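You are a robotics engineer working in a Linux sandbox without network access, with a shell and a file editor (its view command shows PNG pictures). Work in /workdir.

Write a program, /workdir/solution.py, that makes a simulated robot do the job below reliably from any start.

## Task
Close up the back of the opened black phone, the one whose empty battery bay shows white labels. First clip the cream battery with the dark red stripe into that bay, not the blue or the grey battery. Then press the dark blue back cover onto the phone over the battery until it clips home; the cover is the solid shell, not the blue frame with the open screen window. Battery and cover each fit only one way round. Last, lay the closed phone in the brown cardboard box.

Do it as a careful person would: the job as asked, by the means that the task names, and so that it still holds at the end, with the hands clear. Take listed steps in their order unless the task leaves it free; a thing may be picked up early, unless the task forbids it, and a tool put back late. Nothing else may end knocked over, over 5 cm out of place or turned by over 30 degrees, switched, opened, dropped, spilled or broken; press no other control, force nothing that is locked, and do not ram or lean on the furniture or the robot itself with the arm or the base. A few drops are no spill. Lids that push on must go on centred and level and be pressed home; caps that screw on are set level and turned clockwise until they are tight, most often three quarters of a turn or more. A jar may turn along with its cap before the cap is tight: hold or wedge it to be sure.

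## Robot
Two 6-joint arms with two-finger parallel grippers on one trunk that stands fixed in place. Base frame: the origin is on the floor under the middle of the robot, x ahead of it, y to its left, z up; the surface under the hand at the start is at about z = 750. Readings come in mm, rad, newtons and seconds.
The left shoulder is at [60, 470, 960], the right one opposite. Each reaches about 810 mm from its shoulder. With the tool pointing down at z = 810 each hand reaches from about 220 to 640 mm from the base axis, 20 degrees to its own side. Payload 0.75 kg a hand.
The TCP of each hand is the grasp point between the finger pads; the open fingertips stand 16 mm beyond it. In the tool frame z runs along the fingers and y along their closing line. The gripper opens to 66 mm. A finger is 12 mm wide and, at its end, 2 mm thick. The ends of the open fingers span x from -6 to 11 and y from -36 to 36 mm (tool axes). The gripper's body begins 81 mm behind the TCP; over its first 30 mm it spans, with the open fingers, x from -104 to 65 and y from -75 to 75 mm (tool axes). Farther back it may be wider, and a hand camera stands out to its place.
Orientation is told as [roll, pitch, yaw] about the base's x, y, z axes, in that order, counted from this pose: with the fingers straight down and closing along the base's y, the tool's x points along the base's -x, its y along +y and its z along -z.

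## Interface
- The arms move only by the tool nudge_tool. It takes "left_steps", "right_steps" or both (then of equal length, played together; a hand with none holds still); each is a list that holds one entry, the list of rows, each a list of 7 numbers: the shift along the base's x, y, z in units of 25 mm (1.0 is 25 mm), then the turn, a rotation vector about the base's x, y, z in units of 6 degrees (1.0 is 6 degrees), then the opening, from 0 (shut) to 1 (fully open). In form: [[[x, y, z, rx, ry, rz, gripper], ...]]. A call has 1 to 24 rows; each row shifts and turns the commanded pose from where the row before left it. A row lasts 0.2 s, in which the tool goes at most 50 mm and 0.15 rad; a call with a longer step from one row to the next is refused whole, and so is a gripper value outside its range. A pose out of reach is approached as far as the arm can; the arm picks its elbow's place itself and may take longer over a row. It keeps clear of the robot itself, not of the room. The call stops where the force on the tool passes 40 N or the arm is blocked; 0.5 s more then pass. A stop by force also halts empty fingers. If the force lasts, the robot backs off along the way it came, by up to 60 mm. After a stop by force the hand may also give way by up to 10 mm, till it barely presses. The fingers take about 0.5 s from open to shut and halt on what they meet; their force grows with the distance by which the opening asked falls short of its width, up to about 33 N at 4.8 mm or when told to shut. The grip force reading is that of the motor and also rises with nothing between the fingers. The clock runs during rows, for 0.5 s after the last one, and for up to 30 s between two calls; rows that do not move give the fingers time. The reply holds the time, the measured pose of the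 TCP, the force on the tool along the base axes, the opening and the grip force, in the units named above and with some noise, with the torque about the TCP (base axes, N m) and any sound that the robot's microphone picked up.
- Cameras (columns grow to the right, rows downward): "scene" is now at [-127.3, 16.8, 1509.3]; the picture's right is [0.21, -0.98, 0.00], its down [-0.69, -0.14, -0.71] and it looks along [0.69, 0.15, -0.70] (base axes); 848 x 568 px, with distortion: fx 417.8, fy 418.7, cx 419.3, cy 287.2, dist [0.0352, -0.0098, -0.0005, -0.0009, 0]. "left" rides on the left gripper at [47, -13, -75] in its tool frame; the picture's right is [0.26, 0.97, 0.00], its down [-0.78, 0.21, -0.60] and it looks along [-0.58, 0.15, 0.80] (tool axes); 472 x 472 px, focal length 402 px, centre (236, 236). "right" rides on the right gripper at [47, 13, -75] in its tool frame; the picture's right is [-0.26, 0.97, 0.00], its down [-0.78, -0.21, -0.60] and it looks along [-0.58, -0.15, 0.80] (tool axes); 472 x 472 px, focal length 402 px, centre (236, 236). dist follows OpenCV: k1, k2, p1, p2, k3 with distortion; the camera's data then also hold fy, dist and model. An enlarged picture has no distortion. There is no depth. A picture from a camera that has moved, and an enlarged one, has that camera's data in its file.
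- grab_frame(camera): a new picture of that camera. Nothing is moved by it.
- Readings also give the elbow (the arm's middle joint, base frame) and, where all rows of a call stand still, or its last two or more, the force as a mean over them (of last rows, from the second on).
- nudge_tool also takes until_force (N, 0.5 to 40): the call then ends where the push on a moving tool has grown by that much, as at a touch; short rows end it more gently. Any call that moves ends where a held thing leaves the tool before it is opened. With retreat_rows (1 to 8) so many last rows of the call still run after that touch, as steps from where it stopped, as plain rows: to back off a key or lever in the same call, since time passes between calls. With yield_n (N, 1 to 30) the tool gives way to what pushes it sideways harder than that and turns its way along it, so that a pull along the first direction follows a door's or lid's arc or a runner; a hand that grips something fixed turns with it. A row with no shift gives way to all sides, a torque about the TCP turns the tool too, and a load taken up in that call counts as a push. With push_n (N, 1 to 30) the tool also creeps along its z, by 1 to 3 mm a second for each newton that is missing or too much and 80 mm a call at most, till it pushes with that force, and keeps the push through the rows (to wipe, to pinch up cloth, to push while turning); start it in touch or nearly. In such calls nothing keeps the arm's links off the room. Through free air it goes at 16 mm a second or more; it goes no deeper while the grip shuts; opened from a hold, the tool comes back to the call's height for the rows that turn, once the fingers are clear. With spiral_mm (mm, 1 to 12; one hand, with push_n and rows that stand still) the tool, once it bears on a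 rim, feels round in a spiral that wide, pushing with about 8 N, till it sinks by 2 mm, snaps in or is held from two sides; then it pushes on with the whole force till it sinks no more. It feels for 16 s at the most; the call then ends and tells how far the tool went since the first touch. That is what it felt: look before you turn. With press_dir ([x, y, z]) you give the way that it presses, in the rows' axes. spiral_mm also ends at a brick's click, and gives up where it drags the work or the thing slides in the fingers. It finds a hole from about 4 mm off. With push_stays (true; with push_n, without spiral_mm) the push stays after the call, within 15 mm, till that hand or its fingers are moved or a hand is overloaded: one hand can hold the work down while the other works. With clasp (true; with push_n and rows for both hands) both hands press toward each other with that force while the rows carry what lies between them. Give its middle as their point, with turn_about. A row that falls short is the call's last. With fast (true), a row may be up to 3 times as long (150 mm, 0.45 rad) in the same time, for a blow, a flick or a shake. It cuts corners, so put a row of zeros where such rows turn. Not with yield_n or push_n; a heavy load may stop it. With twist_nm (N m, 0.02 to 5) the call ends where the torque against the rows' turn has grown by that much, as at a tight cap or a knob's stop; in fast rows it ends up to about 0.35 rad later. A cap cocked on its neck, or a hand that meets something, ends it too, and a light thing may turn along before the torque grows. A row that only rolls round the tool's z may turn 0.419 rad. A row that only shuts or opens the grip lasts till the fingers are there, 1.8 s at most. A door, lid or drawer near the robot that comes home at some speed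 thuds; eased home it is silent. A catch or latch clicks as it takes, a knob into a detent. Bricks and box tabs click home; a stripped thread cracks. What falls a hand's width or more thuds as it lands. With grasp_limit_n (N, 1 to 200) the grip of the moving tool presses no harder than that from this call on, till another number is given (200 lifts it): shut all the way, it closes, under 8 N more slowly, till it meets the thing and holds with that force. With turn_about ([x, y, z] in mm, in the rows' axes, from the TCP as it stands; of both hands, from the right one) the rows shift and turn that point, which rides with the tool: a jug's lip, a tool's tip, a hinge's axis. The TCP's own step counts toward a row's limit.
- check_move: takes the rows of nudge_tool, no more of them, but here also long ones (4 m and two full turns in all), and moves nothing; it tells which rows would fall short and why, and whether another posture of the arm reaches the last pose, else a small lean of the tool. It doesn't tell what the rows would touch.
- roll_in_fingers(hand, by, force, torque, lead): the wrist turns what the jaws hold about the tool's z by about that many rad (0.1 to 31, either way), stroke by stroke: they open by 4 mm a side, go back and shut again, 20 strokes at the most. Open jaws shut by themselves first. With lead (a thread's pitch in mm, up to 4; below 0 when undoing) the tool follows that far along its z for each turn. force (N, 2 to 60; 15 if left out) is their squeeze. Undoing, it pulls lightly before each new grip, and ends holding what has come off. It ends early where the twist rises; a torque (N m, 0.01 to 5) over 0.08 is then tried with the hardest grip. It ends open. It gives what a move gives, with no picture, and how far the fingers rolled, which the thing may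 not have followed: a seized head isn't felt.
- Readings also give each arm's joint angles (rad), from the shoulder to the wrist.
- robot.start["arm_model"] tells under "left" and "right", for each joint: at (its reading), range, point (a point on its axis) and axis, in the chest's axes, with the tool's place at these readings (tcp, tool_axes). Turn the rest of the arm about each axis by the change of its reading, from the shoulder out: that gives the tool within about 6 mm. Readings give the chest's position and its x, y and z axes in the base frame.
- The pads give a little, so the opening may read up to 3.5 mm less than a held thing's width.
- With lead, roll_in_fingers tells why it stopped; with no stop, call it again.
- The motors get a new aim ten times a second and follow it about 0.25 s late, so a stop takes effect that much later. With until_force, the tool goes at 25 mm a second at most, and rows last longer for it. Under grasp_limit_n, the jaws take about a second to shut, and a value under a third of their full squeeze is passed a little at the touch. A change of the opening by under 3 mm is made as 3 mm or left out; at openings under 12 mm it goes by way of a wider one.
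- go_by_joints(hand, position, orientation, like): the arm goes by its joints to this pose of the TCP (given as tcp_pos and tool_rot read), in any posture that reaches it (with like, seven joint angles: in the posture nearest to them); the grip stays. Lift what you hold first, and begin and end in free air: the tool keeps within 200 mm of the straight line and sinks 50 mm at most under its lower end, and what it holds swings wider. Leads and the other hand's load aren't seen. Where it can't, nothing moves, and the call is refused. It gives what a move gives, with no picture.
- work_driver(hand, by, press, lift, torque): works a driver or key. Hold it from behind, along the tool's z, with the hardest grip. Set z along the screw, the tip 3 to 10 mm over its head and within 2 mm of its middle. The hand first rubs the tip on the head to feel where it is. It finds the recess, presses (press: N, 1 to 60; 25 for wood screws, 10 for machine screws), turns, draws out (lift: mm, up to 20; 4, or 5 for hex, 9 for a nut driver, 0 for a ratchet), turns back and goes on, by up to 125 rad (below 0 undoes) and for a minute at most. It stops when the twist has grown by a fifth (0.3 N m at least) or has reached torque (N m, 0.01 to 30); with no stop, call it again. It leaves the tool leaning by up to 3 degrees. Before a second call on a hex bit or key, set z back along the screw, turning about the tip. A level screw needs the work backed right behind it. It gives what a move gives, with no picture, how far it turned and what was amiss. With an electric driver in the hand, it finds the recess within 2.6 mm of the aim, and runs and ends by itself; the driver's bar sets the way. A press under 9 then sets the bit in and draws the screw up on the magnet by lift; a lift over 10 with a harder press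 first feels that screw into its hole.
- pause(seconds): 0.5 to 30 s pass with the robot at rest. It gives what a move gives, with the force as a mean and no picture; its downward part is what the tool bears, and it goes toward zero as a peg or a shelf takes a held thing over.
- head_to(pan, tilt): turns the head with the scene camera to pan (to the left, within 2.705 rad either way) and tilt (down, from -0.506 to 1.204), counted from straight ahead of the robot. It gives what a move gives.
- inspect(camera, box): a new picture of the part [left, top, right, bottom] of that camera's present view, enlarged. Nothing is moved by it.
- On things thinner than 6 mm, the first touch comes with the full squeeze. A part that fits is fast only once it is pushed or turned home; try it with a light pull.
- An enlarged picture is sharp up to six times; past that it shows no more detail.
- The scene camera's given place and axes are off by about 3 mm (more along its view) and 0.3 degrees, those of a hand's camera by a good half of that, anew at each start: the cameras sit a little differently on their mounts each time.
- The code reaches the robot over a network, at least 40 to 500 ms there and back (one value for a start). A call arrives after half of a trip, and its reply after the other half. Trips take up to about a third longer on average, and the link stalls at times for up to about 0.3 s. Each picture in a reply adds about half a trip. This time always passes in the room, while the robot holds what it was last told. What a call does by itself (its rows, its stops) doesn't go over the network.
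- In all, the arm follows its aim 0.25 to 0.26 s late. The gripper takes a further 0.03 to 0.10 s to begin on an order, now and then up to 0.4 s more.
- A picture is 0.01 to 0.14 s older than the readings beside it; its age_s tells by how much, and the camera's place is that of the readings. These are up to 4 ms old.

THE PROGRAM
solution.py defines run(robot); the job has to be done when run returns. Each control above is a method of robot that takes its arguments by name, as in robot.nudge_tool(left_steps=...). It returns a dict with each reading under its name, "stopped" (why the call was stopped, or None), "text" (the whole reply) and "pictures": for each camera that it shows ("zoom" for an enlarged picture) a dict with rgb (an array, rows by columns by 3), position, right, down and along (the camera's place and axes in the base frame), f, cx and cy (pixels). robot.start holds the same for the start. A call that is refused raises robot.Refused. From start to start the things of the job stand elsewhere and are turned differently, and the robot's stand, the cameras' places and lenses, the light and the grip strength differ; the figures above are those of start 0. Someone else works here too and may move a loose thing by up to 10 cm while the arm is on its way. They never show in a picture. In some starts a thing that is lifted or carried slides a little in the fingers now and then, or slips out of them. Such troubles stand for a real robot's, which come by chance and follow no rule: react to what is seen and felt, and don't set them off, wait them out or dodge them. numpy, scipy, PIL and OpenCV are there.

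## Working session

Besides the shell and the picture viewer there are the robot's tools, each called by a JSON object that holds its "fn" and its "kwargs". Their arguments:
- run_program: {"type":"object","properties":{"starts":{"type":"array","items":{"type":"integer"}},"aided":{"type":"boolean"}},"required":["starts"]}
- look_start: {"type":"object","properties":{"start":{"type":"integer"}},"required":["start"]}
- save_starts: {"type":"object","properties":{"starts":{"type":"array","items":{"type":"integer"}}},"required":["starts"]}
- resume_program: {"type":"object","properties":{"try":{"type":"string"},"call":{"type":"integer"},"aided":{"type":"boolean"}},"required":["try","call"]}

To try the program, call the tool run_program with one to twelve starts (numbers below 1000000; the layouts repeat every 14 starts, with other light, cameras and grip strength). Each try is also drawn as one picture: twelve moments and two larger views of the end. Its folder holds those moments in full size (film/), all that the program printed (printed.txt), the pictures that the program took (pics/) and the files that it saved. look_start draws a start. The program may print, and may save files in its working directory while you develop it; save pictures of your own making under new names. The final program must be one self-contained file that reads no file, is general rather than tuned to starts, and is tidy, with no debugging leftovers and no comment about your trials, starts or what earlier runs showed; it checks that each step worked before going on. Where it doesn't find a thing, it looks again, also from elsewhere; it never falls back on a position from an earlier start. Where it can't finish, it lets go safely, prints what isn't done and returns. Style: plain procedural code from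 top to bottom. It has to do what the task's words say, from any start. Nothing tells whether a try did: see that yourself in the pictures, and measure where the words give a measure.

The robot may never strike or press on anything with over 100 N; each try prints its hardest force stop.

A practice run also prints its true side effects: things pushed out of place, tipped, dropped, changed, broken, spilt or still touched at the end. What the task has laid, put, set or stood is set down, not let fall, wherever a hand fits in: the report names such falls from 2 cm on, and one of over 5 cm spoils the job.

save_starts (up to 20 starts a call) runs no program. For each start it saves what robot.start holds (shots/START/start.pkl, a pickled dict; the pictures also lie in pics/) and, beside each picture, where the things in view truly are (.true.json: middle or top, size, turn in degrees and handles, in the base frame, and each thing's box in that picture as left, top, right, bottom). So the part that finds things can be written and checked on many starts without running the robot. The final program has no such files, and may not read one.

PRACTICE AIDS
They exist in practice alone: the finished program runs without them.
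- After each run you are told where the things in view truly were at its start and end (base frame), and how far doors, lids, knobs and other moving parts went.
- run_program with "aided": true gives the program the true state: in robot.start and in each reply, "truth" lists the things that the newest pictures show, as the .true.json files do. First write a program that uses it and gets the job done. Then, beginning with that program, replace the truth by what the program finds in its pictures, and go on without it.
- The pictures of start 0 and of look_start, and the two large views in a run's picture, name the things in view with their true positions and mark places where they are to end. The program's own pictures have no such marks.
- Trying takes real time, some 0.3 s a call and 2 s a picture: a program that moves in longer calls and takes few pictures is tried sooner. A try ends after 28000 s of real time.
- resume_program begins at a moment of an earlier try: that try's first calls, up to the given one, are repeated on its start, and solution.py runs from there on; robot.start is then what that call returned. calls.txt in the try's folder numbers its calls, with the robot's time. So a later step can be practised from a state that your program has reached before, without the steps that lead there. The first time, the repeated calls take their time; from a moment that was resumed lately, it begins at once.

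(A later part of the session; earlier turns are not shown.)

```bash
cd /workdir && ls -la . src mains && wc -l src/*.py
```

```text
.:
total 196
drwxr-xr-x 10 agent agent  4096 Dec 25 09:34 .
drwxr-xr-x 22 root  root   4096 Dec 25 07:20 ..
drwxr-xr-x  2 agent agent  4096 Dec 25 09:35 __pycache__
-rw-r--r--  1 agent agent  4682 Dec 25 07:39 ba2.py
-rw-r--r--  1 agent agent  1580 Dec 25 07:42 ba_finger.py
-rw-r--r--  1 agent agent  3290 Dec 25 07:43 ba_finger2.py
-rw-r--r--  1 agent agent  4010 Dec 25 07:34 ba_phone.py
-rwxr-xr-x  1 agent agent   176 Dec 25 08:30 build.sh
-rw-r--r--  1 agent agent  2268 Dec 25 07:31 dev.py
-rw-r--r--  1 agent agent  1187 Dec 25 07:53 fric.py
-rw-r--r--  1 agent agent  1344 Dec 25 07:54 fric2.py
-rw-r--r--  1 agent agent   960 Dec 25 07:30 kin.py
-rwxr-xr-x  1 agent agent   176 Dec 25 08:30 last.sh
-rw-r--r--  1 agent agent  1111 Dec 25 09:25 lib.py
drwxr-xr-x  2 agent agent  4096 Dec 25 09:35 mains
-rw-r--r--  1 agent agent   790 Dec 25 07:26 mont.py
-rw-r--r--  1 agent agent   874 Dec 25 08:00 mt.py
drwxr-xr-x  2 agent agent  4096 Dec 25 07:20 pics
drwxr-xr-x 33 agent agent  4096 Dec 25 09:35 runs
drwxr-xr-x 16 agent agent  4096 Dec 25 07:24 shots
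-rw-r--r--  1 agent agent   284 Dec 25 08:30 shots.py
-rw-r--r--  1 agent agent 50722 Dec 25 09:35 solution.py
drwxr-xr-x  2 agent agent  4096 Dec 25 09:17 src
drwxr-xr-x  3 agent agent  4096 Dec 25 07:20 start0
-rw-r--r--  1 agent agent   981 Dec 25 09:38 t_box.py
-rw-r--r--  1 agent agent  1020 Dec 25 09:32 t_cov.py
-rw-r--r--  1 agent agent  1550 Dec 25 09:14 t_edge.py
-rw-r--r--  1 agent agent   677 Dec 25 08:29 t_fing.py
-rw-r--r--  1 agent agent   879 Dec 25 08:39 t_stiff.py
-rw-r--r--  1 agent agent  1188 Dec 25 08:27 t_survey.py
-rw-r--r--  1 agent agent   919 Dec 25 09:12 t_survey2.py
drwxr-xr-x  3 agent agent  4096 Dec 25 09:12 tmp
-rw-r--r--  1 agent agent  1680 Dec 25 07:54 tv.py
-rw-r--r--  1 agent agent  2411 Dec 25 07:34 vis.py

mains:
total 68
drwxr-xr-x  2 agent agent 4096 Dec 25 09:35 .
drwxr-xr-x 10 agent agent 4096 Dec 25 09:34 ..
-rw-r--r--  1 agent agent 2330 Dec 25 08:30 bat1.py
-rw-r--r--  1 agent agent 1278 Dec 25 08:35 bat2.py
-rw-r--r--  1 agent agent 2041 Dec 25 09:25 common.py
-rw-r--r--  1 agent agent  619 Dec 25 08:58 cov1.py
-rw-r--r--  1 agent agent  633 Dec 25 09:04 cov2.py
-rw-r--r--  1 agent agent 1947 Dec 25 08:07 fine_test.py
-rw-r--r--  1 agent agent 2184 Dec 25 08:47 flow1.py
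-rw-r--r--  1 agent agent  203 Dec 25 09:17 flow2.py
-rw-r--r--  1 agent agent 1092 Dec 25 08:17 joint_test.py
-rw-r--r--  1 agent agent 1043 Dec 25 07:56 motion_test.py
-rw-r--r--  1 agent agent 1633 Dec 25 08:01 noise_test.py
-rw-r--r--  1 agent agent  471 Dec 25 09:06 peek.py
-rw-r--r--  1 agent agent  734 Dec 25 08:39 press1.py
-rw-r--r--  1 agent agent 2084 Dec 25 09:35 shape.py
-rw-r--r--  1 agent agent 1011 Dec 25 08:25 survey_data.py

src:
total 68
drwxr-xr-x  2 agent agent  4096 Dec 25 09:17 .
drwxr-xr-x 10 agent agent  4096 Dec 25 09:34 ..
-rw-r--r--  1 agent agent  8528 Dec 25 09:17 a_motion.py
-rw-r--r--  1 agent agent 13650 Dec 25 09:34 b_vision.py
-rw-r--r--  1 agent agent  2195 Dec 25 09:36 c_room.py
-rw-r--r--  1 agent agent  6081 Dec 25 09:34 d_seeing.py
-rw-r--r--  1 agent agent  7199 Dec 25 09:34 e_handling.py
-rw-r--r--  1 agent agent  9352 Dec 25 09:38 f_job.py
  238 src/a_motion.py
  244 src/b_vision.py
   51 src/c_room.py
  125 src/d_seeing.py
  172 src/e_handling.py
  198 src/f_job.py
 1028 total
```

```bash
cd /workdir && cat src/a_motion.py
```

```text
"""Close up a keypad phone: clip in its battery, press on its back cover, lay it in the box.

Poses are 4x4 matrices in the base frame (mm). The head camera finds things, each hand's camera
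measures them against its own fingers, and every step is looked at before the next one begins.
"""
import itertools

import cv2
import numpy as np
from numpy.linalg import inv, norm
from scipy import ndimage
from scipy.spatial.transform import Rotation

HANDS = ("left", "right")
SIDE = {"left": 1, "right": -1}
BENCH = 750.0
FULL_OPEN = 66.0
JOINTS = [0, 1, 3, 4, 5, 6]
DOWN = np.diag([-1.0, 1.0, -1.0, 1.0])
SLACK = np.array([0.8, 2.0, 3.0, 1.5, 3.0, 2.0]) / 1000   # a joint is not turned back for less than this (rad)
GIVE = np.array([0, 5.4, 3.8, 0, 0, 0]) / 1e6             # rad per N mm of shoulder and elbow

world = {"snaps": 0, "bodies": {}}
arms = {hand: {} for hand in HANDS}


class Trouble(Exception):
    """A step went wrong; the text says how."""


# ---------------------------------------------------------------- geometry

def shift(x=0.0, y=0.0, z=0.0):
    pose = np.eye(4)
    pose[:3, 3] = x, y, z
    return pose


def spin(vector):
    pose = np.eye(4)
    pose[:3, :3] = Rotation.from_rotvec(vector).as_matrix()
    return pose


def turn(x=0.0, y=0.0, z=0.0):
    return spin(np.radians([x, y, z]))


def rotvec(pose):
    return Rotation.from_matrix(pose[:3, :3]).as_rotvec()


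def apply(pose, points):
    return np.asarray(points, float) @ pose[:3, :3].T + pose[:3, 3]


def placed(position, pose):
    """The orientation of pose at another position."""
    result = pose.copy()
    result[:3, 3] = position
    return result


def yaw_of(pose):
    return np.degrees(np.arctan2(pose[1, 0], pose[0, 0]))


def tilt_of(pose):
    return np.degrees(np.arccos(np.clip(pose[2, 2], -1, 1)))


def level(pose):
    return placed(pose[:3, 3], turn(z=yaw_of(pose)))


def gap_between(goal, pose):
    """Shift (mm) and rotation vector (rad) that lead from pose to goal."""
    return np.r_[goal[:3, 3] - pose[:3, 3], rotvec(goal @ inv(pose))]


# ---------------------------------------------------------------- arms

def call(name, **arguments):
    reply = getattr(world["robot"], name)(**arguments)
    if "left_tcp_pos" in reply:
        world["readings"] = reply
    world["snaps"] += "snap" in str(reply.get("heard", ""))
    return reply


def reading(hand, name):
    return np.array(world["readings"][f"{hand}_{name}"])


def read_pose(hand):
    pose = shift(*reading(hand, "tcp_pos"))
    pose[:3, :3] = Rotation.from_euler("xyz", reading(hand, "tool_rot")).as_matrix()
    return pose @ DOWN


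def tool_pose(hand):
    """The tool's pose, with the error of the read orientation taken out."""
    pose = read_pose(hand)
    return placed(pose[:3, 3], arms[hand]["skew"] @ pose)


def forward(hand, angles):
    """The read pose of the tool at these joint angles, and its Jacobian."""
    model = world["robot"].start["arm_model"][hand]
    chain = shift(*world["robot"].start["chest position"])
    axes, points = [], []
    for joint, angle in zip(JOINTS, angles):
        axis, point = np.array(model["axis"][joint]), np.array(model["point"][joint])
        axes.append(chain[:3, :3] @ axis)
        points.append(apply(chain, point))
        chain = chain @ shift(*point) @ spin(axis * (angle - model["at"][joint])) @ shift(*-point)
    tool = shift(*model["tcp"])
    tool[:3, :3] = Rotation.from_matrix(np.transpose(model["tool_axes"])).as_matrix()
    tool = chain @ tool
    return tool, np.vstack([np.cross(axes, tool[:3, 3] - points).T, np.transpose(axes)])


def solve(hand, pose, angles):
    """Joint angles near the given ones for a read pose, or None if it is out of reach."""
    angles = np.array(angles, float)
    for _ in range(40):
        tool, jacobian = forward(hand, angles)
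        step = np.linalg.lstsq(jacobian, gap_between(pose, tool), rcond=None)[0]
        angles += step / max(1.0, abs(step).max() / 0.3)
        if abs(step).max() < 1e-5:
            return angles
    return None


def joints_now(hand):
    angles = reading(hand, "joint angles")[JOINTS]
    exact = solve(hand, read_pose(hand), angles)
    return angles if exact is None else exact


def joints_for(hand, goal):
    """Joint angles that bring the tool to goal with some travel to spare, or None."""
    model = world["robot"].start["arm_model"][hand]
    angles = solve(hand, placed(goal[:3, 3], inv(arms[hand]["skew"]) @ goal), np.array(model["at"])[JOINTS])
    if angles is None:
        return None
    angles = (angles + np.pi) % (2 * np.pi) - np.pi
    low, high = np.array(model["range"])[JOINTS].T
    inside = np.all(angles > low + 0.03) and np.all(angles < high - 0.03)
    return angles if inside and angles[2] > 0.4 and angles[4] > 0.2 else None


def friction(hand, angles):
    """By how much each joint's command must lead the joint to keep it moving (rad)."""
    lever = abs(forward(hand, angles)[1][2, 1])
    return np.array([3.0, 2.8 + 0.0375 * lever, 8.0, 2.0, 3.5, 2.5]) / 1000


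def send(hand, rows, **options):
    return call("nudge_tool", **{f"{hand}_steps": [[list(map(float, row)) for row in rows]]}, **options)


def still_rows(hand, count):
    return [[0.0] * 6 + [arms[hand]["opening"] / FULL_OPEN]] * count


def rows_between(hand, commands):
    """Rows that lead the commanded pose through these joint angles."""
    poses = [forward(hand, angles)[0] for angles in commands]
    rows = []
    for before, after in zip(poses, poses[1:]):
        step = gap_between(after, before)
        pieces = int(np.ceil(max(norm(step[:3]) / 48, norm(step[3:]) / 0.145, 1)))
        rows += [[*step[:3] / 25 / pieces, *np.degrees(step[3:]) / 6 / pieces, arms[hand]["opening"] / FULL_OPEN]] * pieces
    return rows


def play(hand, rows):
    for index in range(0, len(rows), 24):
        stopped = send(hand, rows[index:index + 24])["stopped"]
        if stopped:
            arms[hand]["lead"] = np.zeros(6)
            raise Trouble(f"the {hand} arm was stopped: {stopped}")


def way_to(hand, goal, pace):
    """Joint angles along the straight way to goal, about pace mm apart."""
    first, last = joints_now(hand), joints_for(hand, goal)
    if last is None:
        raise Trouble(f"the {hand} arm cannot reach {np.round(goal[:3, 3])}")
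    origin = read_pose(hand)[:3, 3]
    swing = abs(last - first)[[0, 3, 4, 5]].sum()
    count = int(np.ceil(max(norm(goal[:3, 3] - origin) / pace, swing / min(0.13, 0.012 * pace), 2)))
    return [moved_to(hand, first + part * (last - first), origin + part * (goal[:3, 3] - origin))
            for part in np.arange(1, count + 1) / count]


def moved_to(hand, angles, position):
    """Joint angles that bring the tool to position, turned as it is at the given angles."""
    result = solve(hand, placed(position, forward(hand, angles)[0]), angles)
    return angles if result is None else result


def follow(hand, way):
    """Go through a list of joint angles, leading every joint by its friction."""
    arm, first = arms[hand], joints_now(hand)
    width = friction(hand, way[-1])
    lead, dragged = arm["lead"], first
    commands = [first + lead]
    for angles in way:
        step = angles - dragged
        moving = abs(step) > np.where(step * lead > 0, 0.0006, SLACK)
        lead = np.where(moving, np.sign(step) * width, np.clip(lead, -width, width))
        dragged = np.where(moving, angles, dragged)
        commands.append(angles + lead)
    play(hand, rows_between(hand, commands) + still_rows(hand, 1))
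    reached = joints_now(hand)
    arm["lead"] = np.where(abs(reached - first) > 0.012, lead, np.clip(way[-1] + lead - reached, -width, width))


def move(hand, goal, pace=22.0):
    follow(hand, way_to(hand, goal, pace))


def bear_down(hand, newtons):
    """Add about this much downward push. Only shoulder and elbow take part, so that the tip does not wander."""
    arm, first = arms[hand], joints_now(hand)
    push = -forward(hand, first)[1][2] * newtons * GIVE
    play(hand, rows_between(hand, [first + arm["lead"] + push * part for part in (0, 0.4, 0.8, 1)]) + still_rows(hand, 2))
    arm["lead"] = arm["lead"] + push - (joints_now(hand) - first)
    return reading(hand, "contact_force")[2]


def ease_off(hand):
    """Take the push off, so that the hand stays where it is when the fingers open."""
    first = joints_now(hand)
    play(hand, rows_between(hand, [first + arms[hand]["lead"] * part for part in (1, 0.5, 0)]) + still_rows(hand, 1))
    arms[hand]["lead"] = first - joints_now(hand)
```

```bash
cd /workdir && cat src/b_vision.py
```

```text
# ---------------------------------------------------------------- what things look like

# An edge's tint weighs red, green and blue so that the inner side of the edge comes out higher.
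TINTS = np.array([[-1 / 3] * 3, [1 / 3] * 3, [0.5, 0.5, -1], [-0.8, -0.5, 1], [0.7, 0.5, -1.1],
                  [0, -1, 0], [0.8, 0, -0.8]])
DARK, LIGHT, CREAM, BLUE, NOT_BLUE, RED, BROWN = range(7)
BAY = (-5.0, 49.0, -17.5, 17.5)


def rim(x0, x1, y0, y1, radius, z, gap=2.0):
    """Points round a rounded rectangle: a row holds a point, its outward normal and its tangent."""
    corners = np.array([(x1 - radius, y1 - radius), (x0 + radius, y1 - radius),
                        (x0 + radius, y0 + radius), (x1 - radius, y0 + radius)])
    rows = []
    for index, (first, last) in enumerate(zip(corners, np.roll(corners, -1, axis=0))):
        side = np.pi / 2 * (index + 1)
        count = int(round(norm(last - first) / gap))
        spots = [(first, side - np.pi / 12 * step) for step in (5, 3, 1) if radius]
        spots += [(first + (step + 1) / (count + 1) * (last - first), side) for step in range(count)]
        for spot, angle in spots:
            cos, sin = np.cos(angle), np.sin(angle)
            rows.append([spot[0] + radius * cos, spot[1] + radius * sin, z, cos, sin, 0, -sin, cos, 0])
    return np.array(rows)


def stroke(first, last, normal):
    """Rows like those of rim for a straight edge."""
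    way = np.subtract(last, first)
    return np.array([[*(first + part * way), *normal, *way / norm(way)] for part in np.linspace(0.1, 0.9, 12)])


def facing(edge, x=None, but_x=None):
    """The part of a rim whose normal has (x) or has not (but_x) this x component."""
    return edge[abs(edge[:, 3] - x) < 0.5] if x else edge[abs(edge[:, 3] - but_x) > 0.5]


def model_of(size, *edges):
    """Each edge is (part, when it shows, tint, rim). The origin is the middle of the top face."""
    rows = np.vstack([edge[3] for edge in edges])
    part, shows, tint = (np.concatenate([[edge[field]] * len(edge[3]) for edge in edges]) for field in range(3))
    return {"size": size, "points": rows[:, :3], "normals": rows[:, 3:6], "tangents": rows[:, 6:],
            "part": part, "shows": shows, "tint": tint}


PHONE_BODY = [("body", "back", DARK, rim(-57, 57, -23.5, 23.5, 6.3, 0)),
              ("body", "front", DARK, rim(-57, 57, -23.5, 23.5, 6.3, -9.5))]
BATTERY_MARKS = [("stripe", "always", RED, rim(-23.41, 25.54, -15.72, -6.36, 0, 0)),
                 ("cap", "always", LIGHT, facing(rim(-24.27, 26.5, -16.9, 16.9, 0, 0), x=-1))]
COVER = [("body", "back", BLUE, rim(-59.5, 59.5, -25.73, 25.73, 8.2, -0.55)),
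         ("body", "front", BLUE, rim(-59.5, 59.5, -25.73, 25.73, 8.2, -7)),
         *[("windows", shows, NOT_BLUE, rim(*window, z)) for shows, z in (("front", 0), ("back", -1.45))
           for window in ((-53.1, -27.3, -19.8, 4.1, 5.2), (-53.1, -29.3, 12.3, 21.3, 3.2))]]
BATTERY_HOME = shift(22, 0, -0.6)
COVER_HOME = shift(0, 0, 1.5)
MODELS = {
    "phone": model_of(
        (114, 47, 10.5), *PHONE_BODY,
        ("bay", "bay wall", DARK, rim(*BAY, 0, 0)),
        ("label", "bay floor", LIGHT, rim(26, 46, -15, 15, 0, -5.86)),
        ("plates", "bay floor", LIGHT, rim(5, 22, 1.5, 15, 0, -5.86, 3)),
        ("plates", "bay floor", LIGHT, rim(5, 22, -15, -1.5, 0, -5.86, 3))),
    "plain phone": model_of((114, 47, 10.5), *PHONE_BODY),
    "loaded phone": model_of(
        (114, 47, 10.5), *PHONE_BODY,
        *[(part, shows, tint, rows + np.r_[BATTERY_HOME[:3, 3], np.zeros(6)]) for part, shows, tint, rows in BATTERY_MARKS],
        ("battery", "always", CREAM, facing(rim(-4.5, 48.4, -16.8, 16.8, 0, -0.9), but_x=-1))),
    "battery": model_of(
        (53, 34, 5), *BATTERY_MARKS,
        ("body", "back", CREAM, facing(rim(-26.5, 26.5, -16.93, 16.93, 0, -0.7), but_x=-1)),
        ("body", "front", CREAM, facing(rim(-26.5, 26.5, -16.93, 16.93, 0, -5), but_x=-1))),
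    "cover": model_of((119, 51.5, 7), *COVER),
    "closed phone": model_of((119, 51.5, 12), *COVER),
    "box": model_of(
        (200, 170, 60),
        ("body", "back", BROWN, rim(-100, 100, -85, 85, 0, 0, 5)),
        ("body", "front", BROWN, rim(-100, 100, -85, 85, 0, -60, 5))),
    "open fingers": model_of((12, 71, 0), *[edge for side in (-1, 1) for edge in (
        ("tips", "always", DARK, stroke((8.1, 33 * side, 16.4), (-1.67, 33 * side, 16.4), (0, -side, 1))),
        ("insides", "always", DARK, stroke((-1.67, 33 * side, 16.4), (-9.02, 35.1 * side, -3.6), (0, -side, 0))),
        ("outsides", "always", DARK, stroke((8.1, 35.5 * side, 16.4), (12, 44.6 * side, -3.6), (0, side, 0))))]),
}


def corners_of(size, margin=0.0):
    length, width, height = size
    return np.array([[x * (length / 2 + margin), y * (width / 2 + margin), z]
                     for x in (-1, 1) for y in (-1, 1) for z in (margin, -height)])


def size_of(name):
    return np.array(MODELS[name]["size"], float)


def finger_corners(side, opening, margin=0.0):
    """Corners of a finger's last 60 mm, in the tool's frame."""
    inner = opening / 2 - margin
    return np.array([[x, side * y, z] for z, xs, ys in (
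        (16.4 + margin, (-1.7 - margin, 8.1 + margin), (inner, inner + 2.5 + 2 * margin)),
        (-43.6, (-24 - margin, 20 + margin), (inner, inner + 30 + 2 * margin))) for x in xs for y in ys])


# ---------------------------------------------------------------- pictures

def camera_pose(picture):
    pose = shift(*picture["position"])
    pose[:3, :3] = Rotation.from_matrix(np.transpose([picture[axis] for axis in ("right", "down", "along")])).as_matrix()
    return pose


def view_of(picture, pose):
    rgb = picture["rgb"].astype(np.float32)
    return {"rgb": rgb, "pose": pose, "f": picture["f"], "centre": np.array([picture["cx"], picture["cy"]]),
            "hidden": np.zeros(rgb.shape[:2], np.uint8)}


def project(view, points):
    local = apply(inv(view["pose"]), points)
    return view["centre"] + view["f"] * local[..., :2] / np.maximum(local[..., 2:], 1.0)


def on_plane(view, points, height):
    """Where the lines of sight through the points meet the level plane at this height (x, y)."""
    sight = view["pose"][:3, 3] - points
    return (points + sight * (height - points[:, 2:]) / sight[:, 2:])[:, :2]


def sample(image, pixels, outside=0):
    """The image's values at an array of pixel places that has two leading axes."""
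    places = (pixels - 0.5).astype(np.float32)
    return cv2.remap(image, places[..., 0], places[..., 1], cv2.INTER_LINEAR,
                     borderMode=cv2.BORDER_CONSTANT, borderValue=(outside,) * 3)


def hide(view, corners):
    """Mark the part of the picture that the body with these corners covers."""
    cv2.fillConvexPoly(view["hidden"], cv2.convexHull(project(view, corners).astype(np.int32)), 255)


def showing(view, model, pose):
    """Which of the model's edge points can be seen, as far as the thing's own shape goes."""
    points, shows = model["points"], model["shows"]
    sight = apply(inv(pose), view["pose"][:3, 3]) - points
    toward = np.sum(sight * model["normals"], axis=1) / norm(sight, axis=1)
    x, y, _ = (points - sight * points[:, 2:] / sight[:, 2:]).T
    through_bay = (x > BAY[0] + 0.7) & (x < BAY[1] - 0.7) & (abs(y) < BAY[3] - 0.7)
    return np.select([shows == "back", shows == "front", shows == "bay wall", shows == "bay floor"],
                     [toward < 0, toward > 0.02, toward < -0.12, through_bay], True)


def find_edges(view, points, tangents, normals, tints, reach):
    """Search reach mm to both sides of each edge point for a step in its tint.

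    Gives the normals of the planes of sight through the steps, which points are in view, and which have a step.
    """
    pixels = project(view, points)
    along = project(view, points + 0.5 * tangents) - pixels
    along /= norm(along, axis=1, keepdims=True) + 1e-9
    across = along[:, ::-1] * [-1, 1]
    across *= np.sign(np.sum(across * (project(view, points + 0.5 * normals) - pixels), axis=1, keepdims=True))
    span = max(2.0, reach * view["f"] / np.median(norm(points - view["pose"][:3, 3], axis=1)))
    steps = np.arange(-span - 4, span + 4.01, 0.5)
    line = pixels[:, None] + steps[:, None] * across[:, None]
    colours = np.mean([sample(view["rgb"], line + side * along[:, None]) for side in range(-2, 3)], axis=0)
    slope = -2 * ndimage.gaussian_filter1d(np.einsum("nsc,nc->ns", colours, TINTS[tints]), 1.6, axis=1, order=1)
    slope, steps = slope[:, 7:-7], steps[7:-7]
    peaks = (slope[:, 1:-1] > slope[:, :-2]) & (slope[:, 1:-1] >= slope[:, 2:])
    merit = np.where(peaks, slope[:, 1:-1], 0) * np.exp(-0.5 * (steps[1:-1] / span) ** 2)
    best = merit.argmax(axis=1) + 1
    before, peak, after = (slope[np.arange(len(points)), best + step] for step in (-1, 0, 1))
    offset = steps[best] + np.clip(0.25 * (before - after) / np.minimum(before - 2 * peak + after, -1e-6), -0.5, 0.5)
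    rays = np.c_[(pixels + offset[:, None] * across - view["centre"]) / view["f"], np.ones(len(points))]
    planes = np.cross(rays, np.c_[along, np.zeros(len(points))]) @ view["pose"][:3, :3].T
    in_view = sample(view["hidden"], line[:, [0, len(line[0]) // 2, -1]], outside=255).max(axis=1) == 0
    return planes / (norm(planes, axis=1, keepdims=True) + 1e-9), in_view, in_view & (merit.max(axis=1) > 0) & (peak > 2.5)


def fit(view, name, guess, loose, reaches, start=None):
    """The pose that lays the model's edges on the picture's, and for each part in view the share that matches.

    loose tells how far off the guess may be: mm along and degrees about the thing's own axes.
    """
    model, pose, eye = MODELS[name], guess if start is None else start, view["pose"][:3, 3]
    axes = np.kron(np.eye(2), guess[:3, :3])
    stiffness = axes / np.r_[loose[:3], np.radians(loose[3:])] ** 2 @ axes.T
    grain = norm(guess[:3, 3] - eye) / view["f"]
    for reach in reaches:
        planes, in_view, found = find_edges(view, apply(pose, model["points"]), model["tangents"] @ pose[:3, :3].T,
                                            model["normals"] @ pose[:3, :3].T, model["tint"], reach)
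        in_view &= showing(view, model, pose)
        found &= in_view
        scale = max(reach / 3, 0.5 * grain)
        for _ in range(5):
            points = apply(pose, model["points"])
            misses = np.sum(planes * (points - eye), axis=1)
            weights = found / (scale ** 2 + misses ** 2) / 4
            jacobian = np.c_[planes, np.cross(points - pose[:3, 3], planes)]
            step = np.linalg.solve(jacobian.T * weights @ jacobian + stiffness,
                                   stiffness @ gap_between(guess, pose) - jacobian.T @ (weights * misses))
            pose = placed(pose[:3, 3] + step[:3], spin(step[3:]) @ pose)
    matched = found & (abs(misses) < max(0.35, grain, reaches[-1] / 2))
    shares = {}
    for part in set(model["part"]):
        visible = in_view[model["part"] == part].sum()
        if part == "body" or visible >= 12:
            shares[part] = matched[model["part"] == part].sum() / max(20 if part == "body" else 1, visible)
    return pose, shares


def search(view, name, middle, half, yaws, grain, count=3, attitude=np.eye(4)):
    """Likely poses of a thing within half (x, y) of middle, turned from attitude by one of the yaws, the best first."""
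    model = MODELS[name]
    border = int(np.ceil((norm(model["size"][:2]) / 2 + model["size"][2] * 1.2) / grain))
    inner = np.ceil(np.divide(half, grain)).astype(int)
    xs, ys = (middle[axis] + grain * np.arange(-inner[axis] - border, inner[axis] + border + 1) for axis in (0, 1))
    pixels = project(view, np.stack(np.broadcast_arrays(xs[:, None], ys, middle[2]), axis=-1))
    blur = 0.5 * grain * view["f"] / norm(middle - view["pose"][:3, 3])
    plane = cv2.GaussianBlur(sample(cv2.GaussianBlur(view["rgb"], (0, 0), blur), pixels), (0, 0), 0.7)
    clear = cv2.erode((sample(view["hidden"], pixels, outside=255) == 0).astype(np.uint8), np.ones((5, 5)))
    responses = {}
    for tint in set(model["tint"]):
        dx, dy = np.gradient(plane @ TINTS[tint].astype(np.float32))
        for way in range(24):
            drop = -dx * np.cos(way * np.pi / 12) - dy * np.sin(way * np.pi / 12)
            response = np.clip(drop / (np.hypot(dx, dy) + 4), 0, 1) ** 3
            responses[tint, way] = cv2.dilate(np.where(clear, response, 0.15).astype(np.float32), np.ones((2, 2)))
    scores = np.zeros((len(yaws), *(2 * inner + 1)), np.float32)
    for score, yaw in zip(scores, yaws):
        pose = shift(*middle) @ turn(z=yaw) @ attitude
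        seen = showing(view, model, pose)
        points, ahead, beside = (on_plane(view, apply(pose, (model["points"] + step)[seen]), middle[2])
                                 for step in (0, model["tangents"], model["normals"]))
        across = (ahead - points)[:, ::-1] * [-1, 1]
        across *= np.sign(np.sum(across * (beside - points), axis=1, keepdims=True))
        cells = np.rint((points - middle[:2]) / grain + 0.5)
        ways = np.rint(np.arctan2(across[:, 1], across[:, 0]) * 12 / np.pi).astype(int) % 24
        for (row, column), tint, way in zip(np.clip(cells.astype(int) + border, 0, 2 * border), model["tint"][seen], ways):
            score += responses[tint, way][row:row + score.shape[0], column:column + score.shape[1]]
        score /= seen.sum()
    peaks = np.argwhere(scores == ndimage.maximum_filter(scores, (5, 9, 9), mode="nearest"))
    peaks = peaks[np.argsort(-scores[tuple(peaks.T)])[:count]]
    return [shift(xs[row + border], ys[column + border], middle[2]) @ turn(z=yaws[index]) @ attitude
            for index, row, column in peaks]
```

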